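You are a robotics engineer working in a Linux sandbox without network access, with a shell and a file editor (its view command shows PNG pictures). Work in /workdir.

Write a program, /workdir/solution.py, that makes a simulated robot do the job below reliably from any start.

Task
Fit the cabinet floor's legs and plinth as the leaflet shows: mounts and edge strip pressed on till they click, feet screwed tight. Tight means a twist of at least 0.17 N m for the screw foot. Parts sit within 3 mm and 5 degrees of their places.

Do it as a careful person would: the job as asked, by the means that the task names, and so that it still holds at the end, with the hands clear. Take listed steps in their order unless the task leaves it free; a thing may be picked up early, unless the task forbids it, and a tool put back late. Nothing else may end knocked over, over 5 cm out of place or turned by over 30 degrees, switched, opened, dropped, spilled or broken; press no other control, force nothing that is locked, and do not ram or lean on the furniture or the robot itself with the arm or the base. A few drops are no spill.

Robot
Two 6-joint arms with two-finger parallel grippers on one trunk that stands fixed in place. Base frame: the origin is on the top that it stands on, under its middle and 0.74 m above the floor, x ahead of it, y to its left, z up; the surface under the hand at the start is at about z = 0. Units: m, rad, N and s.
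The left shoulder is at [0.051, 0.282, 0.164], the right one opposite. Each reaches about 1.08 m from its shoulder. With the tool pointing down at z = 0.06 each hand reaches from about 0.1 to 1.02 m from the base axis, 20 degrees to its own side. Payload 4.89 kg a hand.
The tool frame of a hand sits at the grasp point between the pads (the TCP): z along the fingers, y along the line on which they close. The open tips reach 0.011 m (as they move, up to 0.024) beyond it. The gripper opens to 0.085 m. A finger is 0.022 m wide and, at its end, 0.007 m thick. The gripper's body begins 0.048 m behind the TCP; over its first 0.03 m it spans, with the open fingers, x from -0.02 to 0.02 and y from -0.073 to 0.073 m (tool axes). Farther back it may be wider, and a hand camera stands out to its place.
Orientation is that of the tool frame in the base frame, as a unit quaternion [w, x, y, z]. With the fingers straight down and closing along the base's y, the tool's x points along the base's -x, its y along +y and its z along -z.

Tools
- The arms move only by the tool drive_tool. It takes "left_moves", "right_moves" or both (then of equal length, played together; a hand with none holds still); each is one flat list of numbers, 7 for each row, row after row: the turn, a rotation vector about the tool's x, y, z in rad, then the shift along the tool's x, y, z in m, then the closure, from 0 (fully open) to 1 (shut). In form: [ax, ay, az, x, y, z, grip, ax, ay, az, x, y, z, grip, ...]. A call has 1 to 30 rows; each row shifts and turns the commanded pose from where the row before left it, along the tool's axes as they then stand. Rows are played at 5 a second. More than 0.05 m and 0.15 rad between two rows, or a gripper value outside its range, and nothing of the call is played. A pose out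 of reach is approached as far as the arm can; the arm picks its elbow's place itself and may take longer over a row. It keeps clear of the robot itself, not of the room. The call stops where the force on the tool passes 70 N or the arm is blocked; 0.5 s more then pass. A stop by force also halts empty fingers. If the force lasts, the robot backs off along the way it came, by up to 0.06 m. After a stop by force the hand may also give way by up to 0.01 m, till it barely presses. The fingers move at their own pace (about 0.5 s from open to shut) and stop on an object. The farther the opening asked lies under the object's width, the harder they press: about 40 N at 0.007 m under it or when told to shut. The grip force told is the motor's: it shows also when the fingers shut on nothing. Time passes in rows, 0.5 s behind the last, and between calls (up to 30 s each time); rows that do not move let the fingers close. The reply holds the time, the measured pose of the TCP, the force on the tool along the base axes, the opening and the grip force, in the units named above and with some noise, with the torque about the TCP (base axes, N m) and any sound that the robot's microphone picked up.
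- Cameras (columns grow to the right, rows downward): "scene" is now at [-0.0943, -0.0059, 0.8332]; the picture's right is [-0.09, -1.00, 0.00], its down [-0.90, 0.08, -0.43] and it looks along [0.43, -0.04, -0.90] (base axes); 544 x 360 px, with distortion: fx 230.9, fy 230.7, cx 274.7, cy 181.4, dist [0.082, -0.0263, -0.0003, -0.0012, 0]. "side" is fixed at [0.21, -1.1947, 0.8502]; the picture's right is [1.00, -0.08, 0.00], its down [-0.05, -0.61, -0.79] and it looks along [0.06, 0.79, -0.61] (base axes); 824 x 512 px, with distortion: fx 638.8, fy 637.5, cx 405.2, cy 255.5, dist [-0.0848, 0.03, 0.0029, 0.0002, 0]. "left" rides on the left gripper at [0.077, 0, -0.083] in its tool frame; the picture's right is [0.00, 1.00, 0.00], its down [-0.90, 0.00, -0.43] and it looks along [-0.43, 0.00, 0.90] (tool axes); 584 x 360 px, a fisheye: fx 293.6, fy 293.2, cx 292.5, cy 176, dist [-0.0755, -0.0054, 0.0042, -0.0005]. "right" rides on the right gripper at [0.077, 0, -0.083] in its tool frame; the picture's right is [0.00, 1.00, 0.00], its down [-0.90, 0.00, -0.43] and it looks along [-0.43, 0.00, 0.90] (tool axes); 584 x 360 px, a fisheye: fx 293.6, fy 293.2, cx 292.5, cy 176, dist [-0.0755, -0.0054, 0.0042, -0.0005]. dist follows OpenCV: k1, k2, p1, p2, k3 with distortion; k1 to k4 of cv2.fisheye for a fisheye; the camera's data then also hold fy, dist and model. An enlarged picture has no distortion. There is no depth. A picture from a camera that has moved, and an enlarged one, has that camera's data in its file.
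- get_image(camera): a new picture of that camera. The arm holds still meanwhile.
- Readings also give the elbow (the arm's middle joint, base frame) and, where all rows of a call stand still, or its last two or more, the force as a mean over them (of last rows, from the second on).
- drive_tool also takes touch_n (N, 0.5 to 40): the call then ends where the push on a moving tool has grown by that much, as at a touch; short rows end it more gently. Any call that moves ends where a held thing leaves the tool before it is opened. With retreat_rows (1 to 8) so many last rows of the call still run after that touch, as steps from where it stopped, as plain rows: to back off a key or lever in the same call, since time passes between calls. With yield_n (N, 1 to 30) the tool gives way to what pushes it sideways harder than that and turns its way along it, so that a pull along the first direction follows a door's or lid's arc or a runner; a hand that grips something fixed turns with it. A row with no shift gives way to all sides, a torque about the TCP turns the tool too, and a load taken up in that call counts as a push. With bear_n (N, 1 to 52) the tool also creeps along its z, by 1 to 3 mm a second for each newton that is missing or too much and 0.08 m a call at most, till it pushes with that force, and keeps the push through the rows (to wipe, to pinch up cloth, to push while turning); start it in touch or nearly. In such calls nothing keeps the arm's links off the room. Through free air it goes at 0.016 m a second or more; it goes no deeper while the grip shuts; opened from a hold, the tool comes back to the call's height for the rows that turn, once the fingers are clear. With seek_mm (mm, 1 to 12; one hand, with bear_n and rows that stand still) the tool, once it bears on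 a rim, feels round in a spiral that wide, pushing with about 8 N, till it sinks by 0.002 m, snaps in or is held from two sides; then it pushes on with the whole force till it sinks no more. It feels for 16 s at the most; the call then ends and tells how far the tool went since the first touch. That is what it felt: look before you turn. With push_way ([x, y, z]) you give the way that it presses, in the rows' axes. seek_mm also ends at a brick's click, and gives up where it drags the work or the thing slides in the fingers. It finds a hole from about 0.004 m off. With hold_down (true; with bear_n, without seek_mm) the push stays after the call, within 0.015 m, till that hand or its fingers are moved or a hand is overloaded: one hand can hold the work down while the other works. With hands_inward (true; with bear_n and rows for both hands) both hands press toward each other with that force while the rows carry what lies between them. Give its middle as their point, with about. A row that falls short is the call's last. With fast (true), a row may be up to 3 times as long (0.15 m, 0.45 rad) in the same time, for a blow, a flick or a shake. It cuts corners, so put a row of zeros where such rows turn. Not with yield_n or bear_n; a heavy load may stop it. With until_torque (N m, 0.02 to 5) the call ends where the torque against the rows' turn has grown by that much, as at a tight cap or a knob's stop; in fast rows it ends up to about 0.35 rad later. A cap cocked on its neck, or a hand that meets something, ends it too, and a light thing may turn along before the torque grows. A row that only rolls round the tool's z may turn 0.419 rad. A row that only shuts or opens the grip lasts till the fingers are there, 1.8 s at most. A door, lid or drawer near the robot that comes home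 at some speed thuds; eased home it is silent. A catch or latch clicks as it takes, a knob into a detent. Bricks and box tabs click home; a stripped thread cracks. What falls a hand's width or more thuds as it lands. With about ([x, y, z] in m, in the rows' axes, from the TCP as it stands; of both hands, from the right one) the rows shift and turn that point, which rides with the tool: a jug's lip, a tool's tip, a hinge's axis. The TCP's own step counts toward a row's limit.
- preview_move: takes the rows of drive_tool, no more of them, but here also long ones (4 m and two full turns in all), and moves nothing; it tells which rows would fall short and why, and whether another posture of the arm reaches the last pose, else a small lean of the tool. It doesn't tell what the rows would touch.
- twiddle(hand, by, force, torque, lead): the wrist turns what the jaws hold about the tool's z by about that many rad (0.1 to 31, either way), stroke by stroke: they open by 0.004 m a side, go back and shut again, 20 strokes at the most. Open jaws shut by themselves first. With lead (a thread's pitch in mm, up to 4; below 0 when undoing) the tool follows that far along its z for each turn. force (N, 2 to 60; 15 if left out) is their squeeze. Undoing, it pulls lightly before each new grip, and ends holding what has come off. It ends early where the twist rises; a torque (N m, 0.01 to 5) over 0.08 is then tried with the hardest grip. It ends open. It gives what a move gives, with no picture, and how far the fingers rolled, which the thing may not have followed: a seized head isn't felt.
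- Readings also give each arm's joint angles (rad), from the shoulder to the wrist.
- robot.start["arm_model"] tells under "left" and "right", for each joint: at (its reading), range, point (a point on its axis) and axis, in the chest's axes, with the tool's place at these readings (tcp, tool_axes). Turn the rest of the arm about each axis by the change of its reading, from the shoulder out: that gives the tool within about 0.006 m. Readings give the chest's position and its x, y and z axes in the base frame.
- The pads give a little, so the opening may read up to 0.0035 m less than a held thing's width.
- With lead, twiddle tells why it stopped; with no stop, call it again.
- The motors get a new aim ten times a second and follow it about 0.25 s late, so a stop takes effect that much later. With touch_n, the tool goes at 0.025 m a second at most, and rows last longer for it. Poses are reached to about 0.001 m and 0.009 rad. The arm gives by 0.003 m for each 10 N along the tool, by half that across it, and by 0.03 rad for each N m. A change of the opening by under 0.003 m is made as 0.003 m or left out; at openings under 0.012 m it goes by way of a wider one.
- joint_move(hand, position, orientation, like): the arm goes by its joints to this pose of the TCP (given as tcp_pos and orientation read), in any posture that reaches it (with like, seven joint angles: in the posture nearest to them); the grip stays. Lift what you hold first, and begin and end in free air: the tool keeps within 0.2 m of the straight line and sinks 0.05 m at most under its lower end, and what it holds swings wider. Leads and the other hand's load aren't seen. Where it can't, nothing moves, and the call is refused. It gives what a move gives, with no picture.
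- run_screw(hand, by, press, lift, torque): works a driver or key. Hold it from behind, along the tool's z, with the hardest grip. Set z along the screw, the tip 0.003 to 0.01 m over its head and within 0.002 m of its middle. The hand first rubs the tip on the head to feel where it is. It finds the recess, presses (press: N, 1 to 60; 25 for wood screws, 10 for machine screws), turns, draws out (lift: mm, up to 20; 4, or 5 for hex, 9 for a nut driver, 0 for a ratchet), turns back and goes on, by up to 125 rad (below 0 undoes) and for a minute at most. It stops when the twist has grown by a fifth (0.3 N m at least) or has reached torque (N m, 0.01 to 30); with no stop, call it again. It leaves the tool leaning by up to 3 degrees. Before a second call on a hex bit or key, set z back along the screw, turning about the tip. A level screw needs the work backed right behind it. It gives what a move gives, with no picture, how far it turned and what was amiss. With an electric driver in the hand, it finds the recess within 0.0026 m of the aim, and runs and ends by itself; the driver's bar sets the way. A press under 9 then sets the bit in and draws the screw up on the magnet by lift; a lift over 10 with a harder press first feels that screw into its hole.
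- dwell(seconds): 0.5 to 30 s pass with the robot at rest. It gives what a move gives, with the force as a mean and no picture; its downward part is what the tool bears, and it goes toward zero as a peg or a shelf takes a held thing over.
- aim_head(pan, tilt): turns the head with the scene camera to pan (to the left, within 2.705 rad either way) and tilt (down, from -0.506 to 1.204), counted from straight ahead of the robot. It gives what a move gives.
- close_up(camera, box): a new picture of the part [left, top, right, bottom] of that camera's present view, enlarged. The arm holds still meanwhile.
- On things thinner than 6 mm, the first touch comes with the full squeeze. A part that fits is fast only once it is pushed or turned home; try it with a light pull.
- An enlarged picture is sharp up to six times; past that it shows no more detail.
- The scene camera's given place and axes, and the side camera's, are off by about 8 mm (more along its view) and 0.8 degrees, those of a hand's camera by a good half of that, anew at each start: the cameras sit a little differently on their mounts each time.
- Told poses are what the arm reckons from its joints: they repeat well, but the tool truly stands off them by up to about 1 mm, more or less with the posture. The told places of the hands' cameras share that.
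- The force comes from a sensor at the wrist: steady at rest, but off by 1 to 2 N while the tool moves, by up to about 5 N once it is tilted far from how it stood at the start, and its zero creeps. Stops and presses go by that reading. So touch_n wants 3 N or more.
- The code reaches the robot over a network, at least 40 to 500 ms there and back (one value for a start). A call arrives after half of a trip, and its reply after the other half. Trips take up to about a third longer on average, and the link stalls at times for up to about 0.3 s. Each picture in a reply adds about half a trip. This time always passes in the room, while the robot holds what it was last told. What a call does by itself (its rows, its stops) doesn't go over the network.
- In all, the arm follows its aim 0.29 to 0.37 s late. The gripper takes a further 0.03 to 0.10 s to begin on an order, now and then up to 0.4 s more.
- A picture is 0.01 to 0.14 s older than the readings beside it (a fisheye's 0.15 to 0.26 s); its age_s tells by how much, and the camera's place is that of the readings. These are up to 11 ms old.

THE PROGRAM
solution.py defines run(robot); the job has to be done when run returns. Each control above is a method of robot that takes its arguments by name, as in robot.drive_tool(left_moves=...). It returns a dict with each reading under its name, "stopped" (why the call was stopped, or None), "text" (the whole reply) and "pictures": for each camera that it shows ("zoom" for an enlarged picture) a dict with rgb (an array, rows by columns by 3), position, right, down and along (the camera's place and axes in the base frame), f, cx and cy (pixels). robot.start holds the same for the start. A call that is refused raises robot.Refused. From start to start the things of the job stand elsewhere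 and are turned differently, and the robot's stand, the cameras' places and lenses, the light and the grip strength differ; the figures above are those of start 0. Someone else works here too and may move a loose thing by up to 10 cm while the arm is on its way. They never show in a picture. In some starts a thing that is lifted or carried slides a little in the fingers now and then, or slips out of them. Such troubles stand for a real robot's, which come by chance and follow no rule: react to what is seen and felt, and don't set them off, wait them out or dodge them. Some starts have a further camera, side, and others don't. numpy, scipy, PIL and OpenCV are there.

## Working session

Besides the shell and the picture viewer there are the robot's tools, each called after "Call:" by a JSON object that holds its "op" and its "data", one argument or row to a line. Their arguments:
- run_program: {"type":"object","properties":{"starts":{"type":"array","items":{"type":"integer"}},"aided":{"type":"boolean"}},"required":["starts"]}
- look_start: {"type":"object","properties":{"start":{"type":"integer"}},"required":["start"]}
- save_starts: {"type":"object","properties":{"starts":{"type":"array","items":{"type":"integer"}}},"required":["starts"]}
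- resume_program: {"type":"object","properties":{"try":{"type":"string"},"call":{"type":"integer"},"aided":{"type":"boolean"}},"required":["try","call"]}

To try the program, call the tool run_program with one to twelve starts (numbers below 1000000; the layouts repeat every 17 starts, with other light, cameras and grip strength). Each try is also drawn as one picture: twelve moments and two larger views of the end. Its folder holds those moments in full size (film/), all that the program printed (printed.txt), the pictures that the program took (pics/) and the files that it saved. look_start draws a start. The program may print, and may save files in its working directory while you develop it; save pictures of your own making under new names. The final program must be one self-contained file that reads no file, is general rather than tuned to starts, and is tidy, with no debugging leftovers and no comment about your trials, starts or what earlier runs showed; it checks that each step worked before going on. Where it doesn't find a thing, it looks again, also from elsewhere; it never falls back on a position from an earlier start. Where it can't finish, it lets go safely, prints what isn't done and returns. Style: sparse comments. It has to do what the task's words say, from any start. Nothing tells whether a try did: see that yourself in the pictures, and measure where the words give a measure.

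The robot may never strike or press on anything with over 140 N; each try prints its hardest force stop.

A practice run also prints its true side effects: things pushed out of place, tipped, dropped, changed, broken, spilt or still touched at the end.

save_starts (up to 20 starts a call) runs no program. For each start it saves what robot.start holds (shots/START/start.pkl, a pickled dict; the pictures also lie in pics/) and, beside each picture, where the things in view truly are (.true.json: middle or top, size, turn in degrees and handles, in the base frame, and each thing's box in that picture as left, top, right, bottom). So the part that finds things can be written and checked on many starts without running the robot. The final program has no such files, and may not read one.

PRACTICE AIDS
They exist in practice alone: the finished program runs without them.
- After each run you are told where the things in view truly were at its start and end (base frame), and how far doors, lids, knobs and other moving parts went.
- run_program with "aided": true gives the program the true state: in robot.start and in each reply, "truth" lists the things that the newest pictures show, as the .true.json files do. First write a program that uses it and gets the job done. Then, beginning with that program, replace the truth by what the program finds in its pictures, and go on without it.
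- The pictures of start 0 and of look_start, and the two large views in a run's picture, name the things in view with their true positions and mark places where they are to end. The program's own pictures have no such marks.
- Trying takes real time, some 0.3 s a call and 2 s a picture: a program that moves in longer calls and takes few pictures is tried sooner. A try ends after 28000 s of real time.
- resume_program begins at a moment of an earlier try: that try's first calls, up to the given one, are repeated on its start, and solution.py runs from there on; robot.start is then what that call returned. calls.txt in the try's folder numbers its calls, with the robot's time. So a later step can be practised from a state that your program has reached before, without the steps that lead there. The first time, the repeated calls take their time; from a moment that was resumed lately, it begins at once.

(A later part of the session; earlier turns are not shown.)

```bash
cd /workdir && cat src/a_geom.py src/b_solid.py src/d_kit.py src/e_view.py
```

```text
import math
import re

import cv2
import numpy as np
from scipy.spatial.transform import Rotation

X, Y, Z = np.eye(3)


# ---------------------------------------------------------------- geometry

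def unit(v):
    v = np.asarray(v, float)
    return v / np.maximum(np.linalg.norm(v, axis=-1, keepdims=True), 1e-12)


def rot(v):
    return cv2.Rodrigues(np.asarray(v, float).reshape(3, 1))[0]


def rotvec(R):
    return Rotation.from_matrix(R).as_rotvec()


def pose(R=None, p=(0, 0, 0)):
    T = np.eye(4)
    if R is not None:
        T[:3, :3] = R
    T[:3, 3] = p
    return T


def inv(T):
    return pose(T[:3, :3].T, -T[:3, :3].T @ T[:3, 3])


def apply(T, pts):
    return np.asarray(pts, float) @ T[:3, :3].T + T[:3, 3]


def shift(x=0.0, y=0.0, z=0.0):
    return pose(None, (x, y, z))


def spin(angle):
    return pose(rot(Z * angle))


def moved(T, by):
    return pose(T[:3, :3], T[:3, 3] + by)


def flat_pose(x, y, z, yaw):
    return pose(rot(Z * yaw), (x, y, z))


def heading(angle):
    return np.array([math.cos(angle), math.sin(angle), 0.0])


def yaw_of(T):
    return math.atan2(T[1, 0], T[0, 0])


def wrap(angle, period=2 * math.pi):
    return (angle + period / 2) % period - period / 2


def angle_between(a, b):
    return math.acos(float(np.clip(unit(a) @ unit(b), -1, 1)))


def frame(z, y):
    z = unit(z)
    y = unit(y - z * (y @ z))
    return np.column_stack([np.cross(y, z), y, z])


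def apart(A, B):
    return np.linalg.norm(A[:3, 3] - B[:3, 3]), np.linalg.norm(rotvec(A[:3, :3].T @ B[:3, :3]))


def line(A, B, step=0.04, turn=0.13):
    dist, ang = apart(A, B)
    n = max(1, math.ceil(dist / step), math.ceil(ang / turn))
    w = rotvec(A[:3, :3].T @ B[:3, :3])
    return [pose(A[:3, :3] @ rot(w * k / n), A[:3, 3] + (B[:3, 3] - A[:3, 3]) * k / n) for k in range(1, n + 1)]


def ring(radius, z, n=24, centre=(0, 0)):
    a = np.arange(n) * 2 * math.pi / n
    return np.column_stack([centre[0] + radius * np.cos(a), centre[1] + radius * np.sin(a), np.full(n, z)])


# ---------------------------------------------------------------- solids

class Solid:
    """A box with rounded upright edges; a cylinder and a capsule are special cases."""

    def __init__(self, T, half, corner=0.0, grow=0.0, bevel=(0.0, 0.0)):
        self.T, self.half, self.corner, self.grow, self.bevel = T, np.array(half, float), corner, grow, bevel
        self.reach = np.abs(T[:3, :3]) @ self.half + grow

    def at(self, T, grow=0.0):
        return Solid(T @ self.T, self.half, self.corner, self.grow + grow, self.bevel)

    def distance(self, pts):
        d = np.abs((pts - self.T[:3, 3]) @ self.T[:3, :3]) - self.half
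        x, y, z = d[..., 0] + self.corner, d[..., 1] + self.corner, d[..., 2]
        r = np.hypot(np.maximum(x, 0), np.maximum(y, 0)) + np.minimum(np.maximum(x, y), 0) - self.corner
        return np.hypot(np.maximum(r, 0), np.maximum(z, 0)) + np.minimum(np.maximum(r, z), 0) - self.grow

    def corners(self, n=32):
        a = (np.arange(n if self.corner else 4) + 0.5) * 2 * math.pi / (n if self.corner else 4)
        way = np.column_stack([np.cos(a), np.sin(a)])
        core, h = np.sign(way) * (self.half[:2] - self.corner), self.half[2]
        levels = []
        for sign, bevel in zip((-1, 1), self.bevel):
            levels += [(self.corner - bevel, sign * h)] + [(self.corner, sign * (h - bevel))] * (bevel > 0)
        return apply(self.T, np.vstack([np.column_stack([core + r * way, np.full(len(a), z)]) for r, z in levels]))

    def edges(self, spacing):
        """Points along all edges, each with the two faces' normals, the outward way and the edge's way."""
        v = self.corners().reshape(-1, 32 if self.corner else 4, 3)
        ahead = np.roll(v, -1, 1)
        sides, cap = unit(np.cross((ahead - v)[:-1], v[1:] - v[:-1])), self.T[:3, 2] + 0 * v[:1]
        faces = np.vstack([-cap, sides, cap])
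        a, b, one, other = (np.vstack(pair).reshape(-1, 3) for pair in (
            (v, v[:-1]), (ahead, v[1:]), (faces[:-1], sides), (faces[1:], np.roll(sides, 1, 1))))
        counts = np.ceil(np.linalg.norm(b - a, axis=1) / spacing).astype(int)
        share = np.concatenate([(np.arange(n) + 0.5) / n for n in counts])
        out = np.repeat(np.stack([a, one, other, one + other, b - a], 1), counts, 0)
        out[:, 0] += share[:, None] * out[:, 4]
        return out


def box(x, y, z, corner=0.0, bevel=(0.0, 0.0)):
    span = np.array([np.array([-s, s]) if np.isscalar(s) else s for s in (x, y, z)], float)
    return Solid(pose(None, span.mean(1)), np.abs(span[:, 1] - span[:, 0]) / 2, corner, bevel=bevel)


def cylinder(r, z, x=0.0, y=0.0, bevel=(0.0, 0.0)):
    return box((x - r, x + r), (y - r, y + r), z, r, bevel)


def capsule(a, b, r):
    along = np.subtract(b, a)
    R = frame(along, np.eye(3)[np.argmin(np.abs(along))])
    return Solid(pose(R, np.add(a, b) / 2), (0, 0, np.linalg.norm(along) / 2), grow=r)


def gaps(solids, pts, radii=0.0, most=0.05):
    """Distance of each ball from the nearest solid, capped at most."""
    shape = pts.shape[:-1]
    radii = np.broadcast_to(radii, shape).ravel()
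    pts = pts.reshape(-1, 3)
    out = np.full(len(pts), most)
    x, y, z = np.ascontiguousarray(pts.T)
    span, low, high = radii + most, pts.min(0), pts.max(0)
    widest = span.max()
    for s in solids:
        c, e = s.T[:3, 3], s.reach
        if (c - e - widest > high).any() or (c + e + widest < low).any():
            continue
        near = np.flatnonzero(np.abs(y - c[1]) < span + e[1])
        near = near[(np.abs(x[near] - c[0]) < span[near] + e[0]) & (np.abs(z[near] - c[2]) < span[near] + e[2])]
        if len(near):
            out[near] = np.minimum(out[near], s.distance(pts[near]) - radii[near])
    return out.reshape(shape)


# ---------------------------------------------------------------- the kit and its surroundings

class Kind:
    """A shape with its colour, the turn after which it looks the same, and how many there are."""

    def __init__(self, name, colour, solids, period, count=1, sides=None):
        self.name, self.colour, self.solids, self.period, self.count = name, colour, solids, period, count
        self.sides = sides or colour
        self.corners = [s.corners() for s in solids]
        pts = np.vstack(self.corners)
        self.middle = (pts.min(0) + pts.max(0)) / 2
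        self.radius = np.linalg.norm(pts - self.middle, axis=1).max()
        self.edges = np.vstack([s.edges(0.0015 if self.radius < 0.1 else 0.003) for s in solids])
        self.rests = [self.resting(np.eye(3))]
        self.stable = list(self.rests)

    def resting(self, R, level=0.0):
        """The pose, centred over the origin, in which the thing touches a level surface."""
        T = pose(R, -R @ self.middle)
        return moved(T, Z * (level - apply(T, np.vstack(self.corners))[:, 2].min()))

    def balls(self, T):
        """Small balls over the thing's surface, for checking the way while it is carried."""
        pts = self.edges[:, 0]
        pts = pts[np.unique(np.floor(pts / 0.012 + 0.5), axis=0, return_index=True)[1]]
        return np.column_stack([apply(T, pts), np.tile((0.0015, 0.001), (len(pts), 1))])


class Thing:
    def __init__(self, kind, T, score=0.0):
        self.kind, self.T, self.views, self.score, self.backing = kind, T, [], score, 0.0

    def centre(self):
        return apply(self.T, self.kind.middle)

    def solids(self, grow=0.0):
        return [s.at(self.T, grow) for s in self.kind.solids]


def tipped(degrees, roll=0.0):
    return rot(X * math.radians(degrees)) @ rot(Z * math.radians(roll))


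SEATS = [(x, y) for y in (-0.052, 0.052) for x in (-0.105, 0.105)]
HOLES = [(x + side, y, 0.0056) for x, y in SEATS for side in (-0.016, 0.016)]
SOCKETS = [(x, y, r) for x, r in ((-0.0595, 0.0062), (-0.0275, 0.0062), (0.043, 0.0128)) for y in (-0.045, 0.045)]

PANEL = Kind("panel", "white", [box(0.15, 0.1, (-0.018, 0))], 2 * math.pi)
MOUNT = Kind("mount", "dark", [box(0.029, 0.021, (0, 0.0045), 0.008), cylinder(0.017, (0.0045, 0.05), bevel=(0, 0.001))]
             + [cylinder(0.005, (-0.011, 0), x, bevel=(0.0017, 0)) for x in (-0.016, 0.016)], math.pi, 4)
CLIP = Kind("clip", "red", [cylinder(0.022, (0, 0.022)), box(0.012, (-0.0486, -0.018), (0, 0.0035)),
                            box(0.012, (-0.0317, -0.028), (0, 0.03)), box(0.012, (-0.049, -0.0448), (0, 0.03))],
            2 * math.pi, 2)
FOOT = Kind("foot", "grey", [cylinder(0.0115, (0, 0.016), bevel=(0.002, 0)), cylinder(0.017, (0.016, 0.044)),
                             cylinder(0.0258, (0.044, 0.056))], 0, 4)
BOARD = Kind("board", "brown", [box(0.148, 0.006, (0, 0.078))], math.pi)
STRIP = Kind("strip", "grey", [box(0.1515, 0.00925, (0, 0.015))], math.pi, sides="pale")
BLOCK = Kind("block", "wood", [box(0.079, 0.079, (0, 0.024))], 2 * math.pi, 2)
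CARTON = Kind("carton", "grey", [box(0.055, 0.04, (0, 0.06))], math.pi)
LEAFLET = Kind("leaflet", "grey", [box(0.21, 0.002, (0, 0.297)).at(pose(tipped(-27), (0, -0.095, 0.001))),
                                   box(0.21, 0.0965, (0, 0.004))], 2 * math.pi)
STAND = [box(0.108, 0.021, (-0.008, 0.02))]
PROP = [box(0.21, (0.02, 0.1), (0, 0.22)), box(0.21, (-0.035, 0.1), (0, 0.11))]

# The ways in which each thing may lie, the usual ones first.
PANEL.rests = [PANEL.resting(np.eye(3), 0.003)]
BOARD.rests = [BOARD.resting(np.eye(3), 0.008)] + BOARD.rests
FOOT.rests += [FOOT.resting(tipped(72)), FOOT.resting(tipped(180))]
MOUNT.rests = [MOUNT.resting(tipped(95)), MOUNT.resting(tipped(0), 0.013), MOUNT.resting(tipped(32)),
               MOUNT.resting(tipped(105, 90)), MOUNT.resting(tipped(180)), MOUNT.resting(tipped(90), 0.011)]
CLIP.rests += [CLIP.resting(tipped(172)), CLIP.resting(tipped(90) @ rot(Z * 1.37)), CLIP.resting(tipped(90) @ rot(Z * -1.37))]
MOUNT.stable = [MOUNT.rests[0], MOUNT.rests[2]]
FOOT.stable = FOOT.rests + [FOOT.resting(tipped(72, roll)) for roll in range(30, 180, 30)]


def top_edges(kind, holes):
    """The rim of a slab's top and of the holes in it."""
    top, way = kind.corners[0][:, 2].max(), ring(1, 0, 16)
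    return np.vstack([kind.edges[kind.edges[:, 0, 2] > top - 1e-6]] + [
        np.stack([r * way + (x, y, top), 0 * way - Z, 0 * way + Z, -way, np.cross(Z, way)], 1) for x, y, r in holes])


# These rims also show against the slab's own side: the panel's brown front and all sides of a block.
PANEL.edges, BLOCK.edges = top_edges(PANEL, HOLES), top_edges(BLOCK, SOCKETS)
PANEL.edges[PANEL.edges[:, 0, 1] < -0.0999, 1] = -Z
BLOCK.edges[:, 1:3] = Z, -Z


# ---------------------------------------------------------------- pictures

def above(value, level, soft):
    return np.clip(0.5 + (value - level) / (2 * soft), 0, 1)


# Each rule takes brightness, redness and yellowness as log ratios, with the bare bench at zero.
COLOURS = {
    "bench": lambda l, a, b: above(-np.abs(a), -0.08, 0.02) * above(-np.abs(b), -0.1, 0.02),
    "dark": lambda l, a, b: above(-1.22 * np.exp(l) - a - b, -0.58, 0.08) * above(a - b, -0.12, 0.05),
    "grey": lambda l, a, b: above(-b - 0.05 * l, 0.1, 0.035) * above(a - b, -0.08, 0.04) * above(l, -1.2, 0.2),
    "pale": lambda l, a, b: np.maximum(COLOURS["grey"](l, a, b), 0.45 * above(-np.abs(a + 0.06), -0.08, 0.02)
                                       * above(-np.abs(b + 0.07), -0.08, 0.02) * above(l, -0.6, 0.1)),
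    "white": lambda l, a, b: above(l, -0.12, 0.12) * above(-a - b, 0.15, 0.06),
    "red": lambda l, a, b: above(a, 0.22, 0.07) * above(a - b, 0.14, 0.04),
    "brown": lambda l, a, b: above(a - b, 0.07, 0.03) * above(a, -0.02, 0.03) * above(-a, -0.28 + 0.08 * l, 0.06),
    "wood": lambda l, a, b: above(l, -0.15, 0.15) * above(b, -0.2, 0.05),
    "blue": lambda l, a, b: above(-b, 0.42, 0.08),
}


class Eye:
    """How a hand's camera really sits, relative to where it is said to be, and the tone in which it shows the bench."""

    def __init__(self):
        self.T, self.tone, self.casts = np.eye(4), np.array([5.24, 0.13, 0.23]), []

    def adapt(self, shades):
        """Tells which pixels are bare bench, the warmest large area in the first pictures, and takes their tone."""
        lit = shades[(shades[..., 0] > 4.4) & (shades[..., 0] + shades[..., 1] < 5.54)]
        if len(self.casts) < 7 and len(lit):
            warmth = lit[:, 1] + lit[:, 2]
            self.casts.append(np.median(lit[np.abs(warmth - np.quantile(warmth, 0.75, method="lower")) < 0.05], 0))
        cast = np.median(self.casts or [self.tone], 0)
        bench = (np.abs(shades - (5.1, cast[1], cast[2] + 0.03)) < (0.7, 0.09, 0.14)).all(2)
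        if bench.mean() > 0.04:
            self.tone = np.median(shades[bench], 0)
        return bench


class View:
    """A picture with its camera's place; the robot's own body is masked out."""

    def __init__(self, picture, eye, robot=()):
        u, _, vt = np.linalg.svd(np.column_stack([picture["right"], picture["down"], picture["along"]]))
        self.told, self.eye, self.maps = pose(u @ vt, picture["position"]), eye, {}
        self.focal = np.array([picture["f"], picture.get("fy", picture["f"])])
        self.centre = np.array([picture["cx"], picture["cy"]])
        self.bend = picture["dist"] if picture.get("model") == "fisheye" else None
        self.rgb = cv2.GaussianBlur(np.asarray(picture["rgb"], np.float32), (0, 0), 0.7)
        self.robot = robot
        self.mask()
        r, g, b = cv2.split(np.log(self.rgb + 4))
        self.shades = np.dstack([g, r - g, g - b])
        some = self.shades[2::4, 2::4]
        bench = eye.adapt(some)
        self.shades -= eye.tone.astype(np.float32)
        spread = lambda m: cv2.GaussianBlur(m.astype(np.float32), (0, 0), self.focal[0] / 28)
        self.shades[..., 0] -= cv2.resize(spread(some[..., 0] * bench) / (spread(bench) + 0.02), g.shape[::-1])

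    @property
    def T(self):
        return self.told @ self.eye.T

    def project(self, pts):
        T = self.T
        c = (pts - T[:3, 3]) @ T[:3, :3]
        if self.bend is None:
            return c[..., :2] / np.maximum(c[..., 2:], 1e-3) * self.focal + self.centre
        r = np.hypot(c[..., 0], c[..., 1]) + 1e-12
        t = np.minimum(np.arctan2(r, c[..., 2]), 1.6)
        return c[..., :2] * (t * np.polyval([*self.bend[::-1], 1], t * t) / r)[..., None] * self.focal + self.centre

    def mask(self):
        self.open = np.zeros(self.rgb.shape[:2], np.float32)
        cv2.circle(self.open, np.int32(self.centre), int(0.95 * self.focal[0]) if self.bend is not None else 2000, 1, -1)
        self.open[:2] = self.open[-2:] = self.open[:, :2] = self.open[:, -2:] = 0
        for s in self.robot:
            beads = apply(s.T, np.outer(np.linspace(-1, 1, 1 + math.ceil(4 * s.half[2] / s.grow)), s.half))
            way = beads - self.T[:3, 3]
            far = np.linalg.norm(way, axis=1)
            for uv, d, ahead in zip(self.project(beads), far, way @ self.T[:3, 2]):
                if ahead > 0.2 * d and d > 1.2 * s.grow:
                    cv2.circle(self.open, np.int32(uv.round()), int(self.focal[0] * math.asin(s.grow / d) + 4), 0, -1)

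    def colour(self, name):
        if name not in self.maps:
            self.maps[name] = COLOURS[name](*cv2.split(self.shades)).astype(np.float32)
        return self.maps[name]


def sample(image, uv):
    uv = np.asarray(uv, np.float32)
    out = cv2.remap(image, uv.reshape(len(uv), -1, 2), None, cv2.INTER_LINEAR)
    return out.reshape(uv.shape[:-1] + image.shape[2:])


RAY = 0.003 + 0.3 * np.linspace(0, 1, 36) ** 2.2


def hidden(pts, camera, solids, steps=RAY):
    """Whether a solid lies on the line of sight to each point."""
    if not len(pts) or not solids:
        return np.zeros(len(pts), bool)
    way = camera - pts
    steps = np.minimum(steps, np.linalg.norm(way, axis=1, keepdims=True))
    return (gaps(solids, pts[:, None] + unit(way)[:, None] * steps[..., None], most=1e-4) < 0).any(1)
```

```bash
cd /workdir && cat src/f_fit.py src/g_find.py src/i_survey.py
```

```text
# ---------------------------------------------------------------- fitting a shape to the edges in pictures

def outline(thing, view, others):
    """The visible points of a thing's outline, with the outward way of each in the picture."""
    camera, e = view.T[:3, 3], thing.kind.edges
    facing = np.einsum("ijk,ik->ij", e[:, 1:3], apply(inv(thing.T), camera) - e[:, 0]) > 0
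    e = e[facing[:, 0] != facing[:, 1]] @ thing.T[:3, :3].T
    pts = e[:, 0] + thing.T[:3, 3]
    if len(pts):
        uv = view.project(pts)
        keep = np.unique(np.floor(uv / 3) @ (1, 4096), return_index=True)[1]
        keep = keep[sample(view.open, uv[keep]) > 0.99]
        e, pts = e[keep], pts[keep]
    out = unit(np.cross(camera - pts, e[:, 4]))
    out *= np.sign((out * e[:, 3]).sum(1))[:, None]
    keep = ~hidden(pts, camera, others)
    if len(thing.kind.solids) > 1:
        keep &= ~hidden(pts + 0.0012 * out, camera, thing.solids(), np.arange(-0.06, 0.06, 0.003))
    pts, along, out = pts[keep], unit(e[keep, 4]), out[keep]
    uv = view.project(pts)
    normal = unit((view.project(pts + 1e-4 * along) - uv)[:, ::-1] * (1, -1))
    return pts, normal * np.sign(((view.project(pts + 1e-4 * out) - uv) * normal).sum(1))[:, None]


def find_edges(view, pts, normal, colour, reach):
    """Offset, in pixels along each normal, of the best step out of the colour; NaN where there is none."""
    reach = np.clip(reach * view.focal[0] / np.linalg.norm(pts - view.T[:3, 3], axis=1, keepdims=True), 2.5, 30)
    s = np.arange(-int(reach.max()) - 4, int(reach.max()) + 5)
    uv = view.project(pts)[:, None] + normal[:, None] * s[:, None]
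    step = np.linalg.norm(np.gradient(sample(view.rgb, uv), axis=1), axis=2)
    inside, clear = sample(view.colour(colour), uv), sample(view.open, uv)
    before, after = (np.roll(inside, 2 * k, 1) + np.roll(inside, 3 * k, 1) for k in (1, -1))
    peak = (step >= np.roll(step, 1, 1)) & (step > np.roll(step, -1, 1)) & (np.abs(s) <= reach) & (clear > 0.99)
    score = peak * np.sqrt(step) * before / 2 * (1 - 0.35 * after) * np.exp(-0.7 * (s / reach) ** 2)
    i, j = np.arange(len(pts)), np.clip(score.argmax(1), 1, len(s) - 2)
    a, b, c = step[i, j - 1], step[i, j], step[i, j + 1]
    return np.where((score[i, j] > 0.5) & (b > 2.5), s[j] + (a - c) / np.minimum(2 * (a - 2 * b + c), -1e-6), np.nan), reach[:, 0]


def fit(things, views, others, spread, reach=0.008, axes=np.eye(3), eyes=()):
    """Moves the things as one body onto their edges. spread is the doubt beforehand: three turns and three
    shifts in the given axes. Any eyes are calibrated as well. Returns, for each view, the points that were
    looked for and those that were found."""
    first = 6 + 6 * len(eyes)
    doubt = np.r_[spread, [0.01, 0.01, 0.01, 0.005, 0.005, 0.005] * len(eyes), [0.0004, 0.0004, 0.0004, 0.4] * len(views)]
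    x, counts = np.zeros(len(doubt)), np.zeros((len(views), 2))
    for stage, span in enumerate(reach * np.array([1, 0.7, 0.4, 0.2, 0.1, 0.1])):
        rows, misses, scales, weights, owner = [], [], [], [], []
        pivot = things[0].centre()
        counts[:] = 0
        for k, view in enumerate(views):
            for thing in things:
                pts, normal = outline(thing, view, others + [s for t in things if t is not thing for s in t.solids()])
                if len(pts) < 3:
                    continue
                slope = np.column_stack([((view.project(pts + 1e-5 * d) - view.project(pts)) * normal).sum(1) * 1e5
                                         for d in np.eye(3)])
                miss, pixels = find_edges(view, pts, normal, thing.kind.sides, span)
                J = np.zeros((len(pts), len(x)))
                J[:, :6] = np.hstack([np.cross(pts - pivot, slope) @ axes, slope @ axes])
                if view.eye in eyes:
                    R, at = view.T[:3, :3], 6 + 6 * eyes.index(view.eye)
                    J[:, at:at + 6] = -np.hstack([np.cross(pts - view.T[:3, 3], slope) @ R, slope @ R])
                J[:, first + 4 * k:][:, :4] = np.column_stack([slope, np.full(len(pts), thing is things[0])])
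                ok = ~np.isnan(miss)
                counts[k, 0] += len(pts)
                rows.append(J[ok])
                misses.append((miss - J[:, first:] @ x[first:])[ok])
                scales.append(np.maximum(0.25 * pixels[ok], 0.6))
                weights.append(np.full(ok.sum(), 4 * min(1, 40 / len(pts))))
                owner.append(np.full(ok.sum(), k))
        if not rows:
            break
        J, miss, scale, weight, owner = map(np.concatenate, (rows, misses, scales, weights, owner))
        step = np.zeros(len(x))
        for _ in range(5):
            w = weight * (0.6 / scale) ** 2 / (1 + ((miss - J @ step) / scale) ** 2)
            step = np.linalg.solve(J.T @ (J * w[:, None]) + np.diag(doubt ** -2), J.T @ (w * miss) - x / doubt ** 2)
        x += step
        counts[:, 1] = np.bincount(owner, np.abs(miss - J @ step) < 1.2, len(views))
        change = shift(*pivot) @ pose(rot(axes @ step[:3]), axes @ step[3:6]) @ shift(*-pivot)
        for thing in things:
            thing.T = change @ thing.T
        for eye, d in zip(eyes, step[6:first].reshape(-1, 6)):
            eye.T = eye.T @ pose(rot(d[:3]), d[3:])
    return counts


def support(counts):
    return counts[:, 1].sum() / (counts[:, 0].sum() + 5)


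# ---------------------------------------------------------------- finding things by their silhouettes

def level_grid(centre, cell, half):
    x, y = np.meshgrid(*(np.arange(-n, n + 1) * cell for n in half))
    return np.add(centre, np.dstack([x, y, 0 * x]))


def find_bench(views):
    """The rectangle of the plane z = 0 that holds the most bench and the least of anything else."""
    grid = level_grid((0.35, 0, 0), 0.01, (65, 100)).reshape(-1, 3)
    seen = shown = 0
    for view in views:
        uv = view.project(grid)
        clear = sample(view.open, uv)
        seen, shown = seen + clear, shown + clear * sample(view.colour("bench"), uv)
    votes, options = (shown - 0.35 * seen) / np.maximum(seen, 1), []
    for angle in np.radians(np.arange(-44, 46, 2)):
        cells = np.int32((grid @ rot(Z * angle))[:, :2] / 0.01 + 150.5)
        table = np.bincount(cells @ (300, 1), votes, 300 * 300).reshape(300, 300)
        spans = [(0, 300), (120, 180)]
        for axis in 0, 1, 0, 1:
            total = np.r_[0, np.cumsum(np.moveaxis(table, axis, 0)[:, slice(*spans[1 - axis])].sum(1))]
            end = (total - np.minimum.accumulate(total)).argmax()
            spans[axis] = end - total[end::-1].argmin(), end
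        options.append((table[slice(*spans[0]), slice(*spans[1])].sum(), angle, (np.array(spans) - 150.5) * 0.01))
    _, angle, (x, y) = max(options, key=lambda o: o[0])
    return box(x + (0.01, -0.01), y + (0.01, -0.01), 1).at(spin(angle))


class Layers:
    """What the views show of one colour, laid on a level grid through the height of a kind of thing."""

    def __init__(self, kind, views, bench, known, centre, span):
        self.kind, self.cell = kind, min(0.001 + kind.radius / 50, 0.006) * (2 if np.max(span) > 0.3 else 1)
        self.centre = np.array([*centre[:2], apply(kind.rests[0], kind.middle)[2]])
        self.half, self.span = int((1.4 * kind.radius + 0.012) / self.cell), np.int32(np.broadcast_to(span, 2) / self.cell)
        grid = level_grid(self.centre, self.cell, self.span + self.half)
        known = [t for t in known if t.kind is not BLOCK and (t.kind is not PANEL or kind.colour not in ("dark", "red"))]
        self.layers = []
        for view in views:
            camera, uv = view.T[:3, 3], view.project(grid)
            far, height = np.linalg.norm(grid - camera, axis=2), camera[2] - self.centre[2]
            weight = sample(view.open, uv) * above(height / far, 0.5, 0.1) * 0.4 / far
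            if height > self.centre[2] + 0.05 and weight.max() > 0.1:
                weight *= bench.distance(camera + (grid - camera) * camera[2] / height) < 0
                for things, grow in (known, 0.002), ([t for t in known if t.kind in (LEAFLET, CARTON)], 0.015):
                    weight *= cv2.dilate(self.shadow(things, camera, far.shape), None, iterations=math.ceil(grow / self.cell)) == 0
                weight = np.float32(weight)
                self.layers.append((camera, weight, weight * sample(view.colour(kind.colour), uv)))
        self.layers = sorted(self.layers, key=lambda layer: -layer[1].sum())[:4 if np.max(span) < 0.3 else None]

    def shadow(self, things, camera, shape):
        mask = np.zeros(shape, np.uint8)
        for thing in things:
            for pts in thing.kind.corners:
                p = apply(thing.T, pts) - camera
                p = camera + p * ((self.centre[2] - camera[2]) / np.minimum(p[:, 2:], -0.03))
                p = (p - self.centre)[:, :2] / self.cell + (shape[1] // 2, shape[0] // 2)
                cv2.fillConvexPoly(mask, cv2.convexHull(np.int32(p * 16)), 1, cv2.LINE_8, 4)
        return mask

    def merge(self):
        weight, shown = (sum(layer[k] for layer in self.layers) for k in (1, 2))
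        seen = np.minimum(weight / 0.5, 1)
        self.layers = [(self.centre + 100 * Z, seen, seen * (shown / (weight + 1e-6)) ** 2)]

    def overlap(self, T):
        """For each shift of the pose over the grid, how well the silhouettes cover the colour, from 0 to 1."""
        thing, size = Thing(self.kind, moved(T, self.centre * (1, 1, 0))), 2 * self.half + 1
        both = either = least = 0
        for camera, weight, shown in self.layers:
            mask = np.float32(self.shadow([thing], camera, (size, size)))
            rim = cv2.dilate(mask, None, iterations=int((0.008 + self.kind.radius / 20) / self.cell))
            mask = (mask + cv2.erode(mask, None)) / 2
            both = both + cv2.matchTemplate(shown, mask, cv2.TM_CCORR)
            either = either + cv2.matchTemplate(weight, mask, cv2.TM_CCORR) + cv2.matchTemplate(shown, rim - mask, cv2.TM_CCORR)
            least += 0.6 * mask.sum() / len(self.layers)
        return both / np.maximum(either, least + 1)

    def best(self, poses):
        """The score and pose of the best match among the poses and all their shifts."""
        scores = np.array([self.overlap(T) for T in poses])
        return self.pick(poses, scores)[:2]

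    def slide(self, T):
        """The pose, moved along the thing's length to where it covers the most of the colour."""
        reach, length = int(0.35 / self.cell), round(2 * self.kind.radius / self.cell)
        pts = apply(T, self.kind.middle + np.outer(np.arange(-reach, reach + 1) * self.cell, X))
        cells = (pts - self.centre)[:, :2] / self.cell + self.span + self.half
        votes = sum(sample(shown - 0.5 * weight, cells) for _, weight, shown in self.layers)
        cover = np.convolve(votes, np.ones(length), "same")
        return T @ shift(self.cell * (np.flatnonzero(cover > cover.max() - 0.5).mean() - reach - (1 - length % 2) / 2))

    def pick(self, poses, scores):
        k, row, col = np.unravel_index(scores.argmax(), scores.shape)
        x, y = self.centre[:2] + ((col, row) - self.span) * self.cell
        return scores.max(), moved(poses[k], (x, y, 0)), row, col


def turned(kind, rest, arc):
    """The rest at headings so close that the thing's ends move by arc from one to the next."""
    period = kind.period if abs(rest[2, 2]) > 0.999 else 2 * math.pi
    n = max(1, round(period * kind.radius / arc))
    return [spin(period * k / n) @ rest for k in range(n)]


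def spots(kind, views, bench, known, count):
    """Likely poses of a kind of thing anywhere on the bench, the best first."""
    layers = Layers(kind, views, bench, known, (0.36, 0), (0.46, 0.8))
    if not layers.layers:
        return []
    layers.merge()
    poses = turned(kind, kind.rests[0], 0.04 if kind.radius < 0.1 or kind is LEAFLET else 0.012)
    scores, out = np.array([layers.overlap(T) for T in poses]), []
    while len(out) < count + 6:
        score, T, row, col = layers.pick(poses, scores)
        if score < 0.12:
            break
        out.append(T)
        n = int(min(1.1 * kind.radius, 0.1) / layers.cell)
        scores[:, max(0, row - n):row + n, max(0, col - n):col + n] = 0
    return out


def facing_views(thing, views, most=5):
    ways = [view.T[:3, 3] - thing.centre() for view in views]
    near = sorted(range(len(views)), key=lambda k: np.linalg.norm(ways[k]))
    return [views[k] for k in near if unit(ways[k])[2] > 0.4][:most + 3]


def refine(thing, views, bench, known):
    """The thing as fitted to the views, with a score from 0 to 1; it keeps its tilt unless it clearly lies askew."""
    fits, axes = [], rot(Z * yaw_of(thing.T))
    for tilt, lift in [(0.008, 0.0008)] + [(0.15, 0.004)] * (thing.kind in (MOUNT, CLIP, FOOT, STRIP)):
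        seen = Thing(thing.kind, thing.T)
        seen.views = views
        spread = [0.008 if thing.kind is STRIP else tilt, tilt, 0.2, 0.005, 0.005, lift]
        counts = fit([seen], views, [s for t in known for s in t.solids()], spread, 0.006, axes)
        layers = Layers(thing.kind, views, bench, known, seen.centre(), 0)
        if counts.any() and layers.layers:
            seen.score = 0.6 * layers.best([moved(seen.T, seen.centre() * (-1, -1, 0))])[0] + 0.4 * support(counts)
            seen.backing = support(counts[:1])
        fits.append(seen)
        if seen.score > 0.85:
            break
    return max(fits, key=lambda t: t.score + 0.04 * (t is fits[0]))


def propped(T):
    """Poses near a mount's in which it might lean on other things, rolled about its axis and tipped."""
    level = unit(np.cross(Z, T[:3, 2]) + 1e-3 * X)
    turns = [rot(Z * yaw) @ rot(level * tip) @ T[:3, :3] @ rot(Z * roll)
             for yaw in (-0.25, 0, 0.25) for tip in (-0.25, 0, 0.25) for roll in np.arange(8) * math.pi / 8]
    return [MOUNT.resting(R @ rot(Z * math.pi * (R[2, 1] < 0)), lift) for R in turns for lift in (0, 0.006)]


def identify(kind, views, bench, known, T):
    """The thing that best explains the pictures near a likely pose."""
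    look = lambda T, span: Layers(kind, views, bench, known, apply(T, kind.middle), span)
    layers = look(T, 0.012 + kind.radius * (0.5 if kind is STRIP else 0.2))
    if not layers.layers:
        return Thing(kind, T)
    if kind.radius < 0.05:
        below = [t.T[2, 3] + t.kind.corners[0][:, 2].max() for t in known if t.kind in (PANEL, BLOCK)
                 and t.solids()[0].distance(layers.centre * (1, 1, 0) + 0.01 * Z) < 0]
        rests = kind.rests + [moved(rest, Z * level) for level in below[:1] for rest in kind.rests[:5]]
        trials = sorted((layers.best(turned(kind, rest, 0.012)) for rest in rests), key=lambda t: -t[0])
        trials = [t for t in trials[:3] if t[0] > trials[0][0] - 0.12]
    else:
        for step in (0.15, 0.05, 0.02) if kind is LEAFLET else (0.04, 0.015):
            ends = (0, math.pi) if step > 0.1 else (0,)
            trials = [layers.best([spin(yaw_of(T) + k * step + end) @ kind.rests[0] for k in range(-3, 4) for end in ends])]
            T = layers.slide(trials[0][1]) if kind is STRIP else trials[0][1]
            trials, layers = [(trials[0][0], T)], look(T, 0.03)
    things = [Thing(kind, T, score) for score, T in trials]
    if kind not in (LEAFLET, CARTON):
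        things = [refine(t, facing_views(t, views), bench, known) if t.score > 0.3 else t for t in things]
    best = max(things, key=lambda t: t.score)
    if kind is MOUNT and 0.5 < best.score < 0.82:
        layers = look(best.T, 0.008)
        for _, T in sorted((layers.best([T]) for T in propped(best.T)), key=lambda t: -t[0])[:4]:
            things.append(refine(Thing(kind, T), facing_views(best, views), bench, known))
    return max(things, key=lambda t: t.score)


def find(kind, views, bench, known, count):
    """Up to count things of a kind that are not among the known ones."""
    found = []
    for T in spots(kind, views, bench, known, count):
        sure = [t for t in found if t.score > 0.76]
        if len(sure) >= count:
            break
        thing = identify(kind, views, bench, known + sure, T)
        rivals = [t for t in found if np.linalg.norm(thing.centre() - t.centre()) < min(0.8 * kind.radius, 0.1)]
        if thing.score > max([0.3] + [t.score for t in rivals]):
            found = [t for t in found if t not in rivals] + [thing]
    return sorted(found, key=lambda t: -t.score)[:count + 1]


def find_blocks(views, bench, known):
    """The wooden blocks, which have the bench's colour and are told by the pattern of their holes."""
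    cell, seen, dark = 0.003, 0.2, 0
    grid, patch = level_grid((0.36, 0, 0.024), cell, (150, 270)), level_grid((0, 0, 0), cell, (28, 28))
    for view in views:
        uv, way = view.project(grid), grid - view.T[:3, 3]
        weight = sample(view.open, uv) * above(-unit(way)[..., 2], 0.7, 0.1)
        dent = cv2.morphologyEx(sample(view.shades[..., 0], uv), cv2.MORPH_BLACKHAT, np.ones((13, 13)))
        seen, dark = seen + weight, dark + weight * above(dent, 0.2, 0.15)
    poses, holes, scores = turned(BLOCK, np.eye(4), 0.006), [cylinder(r, 1, x, y) for x, y, r in SOCKETS], []
    for T in poses:
        inner = np.float32(above(-gaps(holes, patch @ T[:3, :3]), 0, cell / 2))
        rim = cv2.dilate(inner, None, iterations=3) - inner
        scores.append(cv2.filter2D(np.float32(dark / seen), -1, inner / inner.sum() - rim / rim.sum()))
    scores, found = np.array(scores) * (bench.distance(grid) < -0.05), []
    blockers, spread = [s for t in known for s in t.solids()], (0.002, 0.002, 0.06, 0.005, 0.005, 0.0002)
    for _ in range(BLOCK.count + 3):
        k, row, col = np.unravel_index(scores.argmax(), scores.shape)
        block = Thing(BLOCK, moved(poses[k], grid[row, col] * (1, 1, 0)))
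        block.score = support(fit([block], facing_views(block, views), blockers, spread, 0.005))
        scores *= np.linalg.norm(grid - grid[row, col], axis=2) > (0.14 if block.score > 0.5 else 0.03)
        found.append(block)
    return [t for t in sorted(found, key=lambda t: -t.score)[:BLOCK.count] if t.score > 0.5]


# ---------------------------------------------------------------- getting to know the bench

LOOSE = np.array([0.02, 0.02, 0.06, 0.006, 0.006, 0.0015])
SURE = 0.72


class Bench(Rig):
    def of(self, kind):
        return [t for t in self.things if t.kind is kind]

    def overview(self, hand, x, y, height=0.48):
        along = unit(-Z + 0.8 * (0.38 - x) * X * (x < 0.38))
        q = hand.solve(pose(frame(along, np.cross(along, -Y)), (x, hand.sign * y, height)) @ inv(CAMERA))[0]
        if hand.clearance(q, self.solids(hand), hand.balls())[0] > 0.02:
            try:
                self.travel(hand, q)
                self.note(hand.picture())
            except NoWay:
                pass

    def missing(self, kind):
        return kind.count - len(self.of(kind))

    def gather(self, kind, least=SURE):
        """Adds the things of a kind that the recent views show; returns the doubtful ones."""
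        found = find(kind, self.views, self.top, self.things, self.missing(kind)) if self.missing(kind) else []
        self.things += [t for t in found[:self.missing(kind)] if t.score > least]
        return [t for t in found if t.score <= least]

    def blind_spot(self, near, tried):
        """The place on the bench that the recent views show worst, by preference near a given one."""
        grid = level_grid((0.36, 0, 0.02), 0.04, (10, 20)).reshape(-1, 3)
        solids = self.blockers() + self.fixtures + POST + [s for hand in self.hands for s in hand.base()]
        grid = grid[(self.top.distance(grid) < -0.02) & (gaps(solids, grid) > -0.003)]
        seen = np.zeros(len(grid))
        for view in self.views:
            far = np.linalg.norm(grid - view.T[:3, 3], axis=1)
            clear = sample(view.open, view.project(grid)) * ~hidden(grid + 0.01 * Z, view.T[:3, 3], solids)
            seen += clear * above((view.T[2, 3] - 0.02) / far, 0.6, 0.1) * np.minimum(0.4 / far, 1) ** 2
        want = np.maximum(1.2 - seen, 0.02) * np.exp(-np.linalg.norm(grid - near, axis=1) / 0.25)
        close = np.exp(-np.linalg.norm(grid[:, None] - np.vstack([grid, *tried]), axis=2) ** 2 / 0.08 ** 2)
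        return grid[(close[:, :len(grid)] @ want / (1 + 5 * close[:, len(grid):].sum(1))).argmax()]

    def search(self, kind, near=(0.3, 0, 0), looks=12):
        """Looks about until all things of a kind are known."""
        tried = []
        for _ in range(looks):
            doubtful = self.gather(kind)
            if not self.missing(kind):
                return True
            places = [t.centre() for t in doubtful if t.score > 0.45
                      and sum(np.linalg.norm(t.centre() - p) < 0.04 for p in tried) < 2]
            tried.append(places[0] if places else self.blind_spot(near, tried))
            close = [v for v in self.views if np.linalg.norm(v.T[:3, 3] - tried[-1]) < 0.35]
            self.look(tried[-1], (0.2 if places else 0.3) + kind.radius, unlike=close)
        self.gather(kind, SURE - 0.1)
        return not self.missing(kind)

    def survey(self):
        # Until the tall things are known, the hands stay high and the shoulders do not swing outward.
        self.fixtures = [box(2, 2, (0, 0.07)), box((0.42, 1), 0.6, (0, 0.28))]
        limits = [hand.low[0] for hand in self.hands]
        for hand in self.hands:
            hand.low[0] = min(hand.q[0] - 0.05, -0.3)
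            hand.move(moved(hand.T, Z * max(0.38 - hand.T[2, 3], 0.02)), 0.045, 0)
        for least, *places in ((0.8, (0.43, 0.33), (0.25, 0.1)), (0.8, (0.55, 0.12), (0.36, 0.22, 0.6)),
                               (0.62, (0.3, -0.05), (0.55, 0.4))):
            for hand in sorted(self.hands, key=lambda h: -h.sign * h.T[1, 3]):
                for place in places:
                    self.overview(hand, *place)
            self.top = find_bench(self.views)
            for kind in PANEL, BOARD, LEAFLET:
                self.gather(kind, least if kind is LEAFLET else 0.62)
            if len(self.things) == 3:
                break
        if not self.of(PANEL):
            raise Setback("the panel was not found")
        self.panel = self.of(PANEL)[0]
        self.face_front()
        self.fixtures = [s.at(t.T) for kind, solids in ((BOARD, STAND), (LEAFLET, PROP)) for t in self.of(kind) for s in solids]
        self.fixtures.append(box(2, 2, (0, 0.07)))
        for hand, limit in zip(self.hands, limits):
            hand.low[0] = limit
        for hand in sorted(self.hands, key=lambda h: h.sign * h.T[1, 3]):
            self.circle_panel(hand)
            self.overview(hand, 0.6, 0.45, 0.45)
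            self.overview(hand, 0.28, 0.64, 0.45)
        self.fixtures.pop()
        self.calibrate()
        self.things += find_blocks(self.views, self.top, self.things)
        for kind, least in (MOUNT, SURE), (STRIP, SURE), (CLIP, SURE), (FOOT, SURE), (CARTON, 0.5):
            self.gather(kind, least)
        for kind in BOARD, STRIP, MOUNT, CLIP, FOOT:
            self.search(kind, looks=4)

    def face_front(self):
        """Turns the panel's frame so that the printed arrow points along its -y."""
        arrow = level_grid((0, -0.032, 0), 0.004, (3, 4)).reshape(-1, 3)
        blue = [sum((sample(v.colour("blue"), uv) * sample(v.open, uv)).sum()
                    for v in self.views for uv in [v.project(apply(self.panel.T, arrow * side))]) for side in (1, -1)]
        if blue[1] > blue[0]:
            self.panel.T = self.panel.T @ spin(math.pi)

    def circle_panel(self, hand):
        """Pictures of the panel with the wrist rolled and leaning, which show how the camera sits."""
        centre = self.panel.T[:3, 3]
        places = [centre + (x, y, z) for z in (0.19, 0.24, 0.3) for x, y in ((0, 0), (0.05, 0), (0.05, -0.06 * hand.sign))]
        postures = np.repeat(hand.solve([pose(frame(-Z, Y), p) for p in places])[:, None], 15, 1)
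        postures[..., 5] = np.linspace(-2.1, 2.1, 15)
        free = hand.clearance(postures.reshape(-1, 6), self.solids(hand), hand.balls()).reshape(-1, 15).min(1) > 0.015
        if free.any():
            postures = postures[free][0][::1 if hand.q[5] < 0 else -1]
            self.travel(hand, postures[0], postures[3::3])
            self.note(hand.picture())
            for _ in range(2):
                hand.roll((postures[0] - postures[7])[5] * hand.sign, rest=2)
                self.note(hand.picture())
        leaning = LOOK_TURNS[LOOK_TURNS[:, 2, 2] > -0.8]
        for _ in range(1 if free.any() else 3):
            self.look(centre + 0.06 * Z, 0.22, [hand], self.views[-2:], turns=leaning)

    def calibrate(self):
        eyes = [hand.eye for hand in self.hands]
        for reach in 0.014, 0.004:
            fit([self.panel], self.views, self.blockers([self.panel]), LOOSE, reach, eyes=eyes)
            for view in self.views:
                view.mask()
        self.top = find_bench(self.views)
        for board in self.of(BOARD):
            fit([board], facing_views(board, self.views), self.blockers([board]), LOOSE)
```

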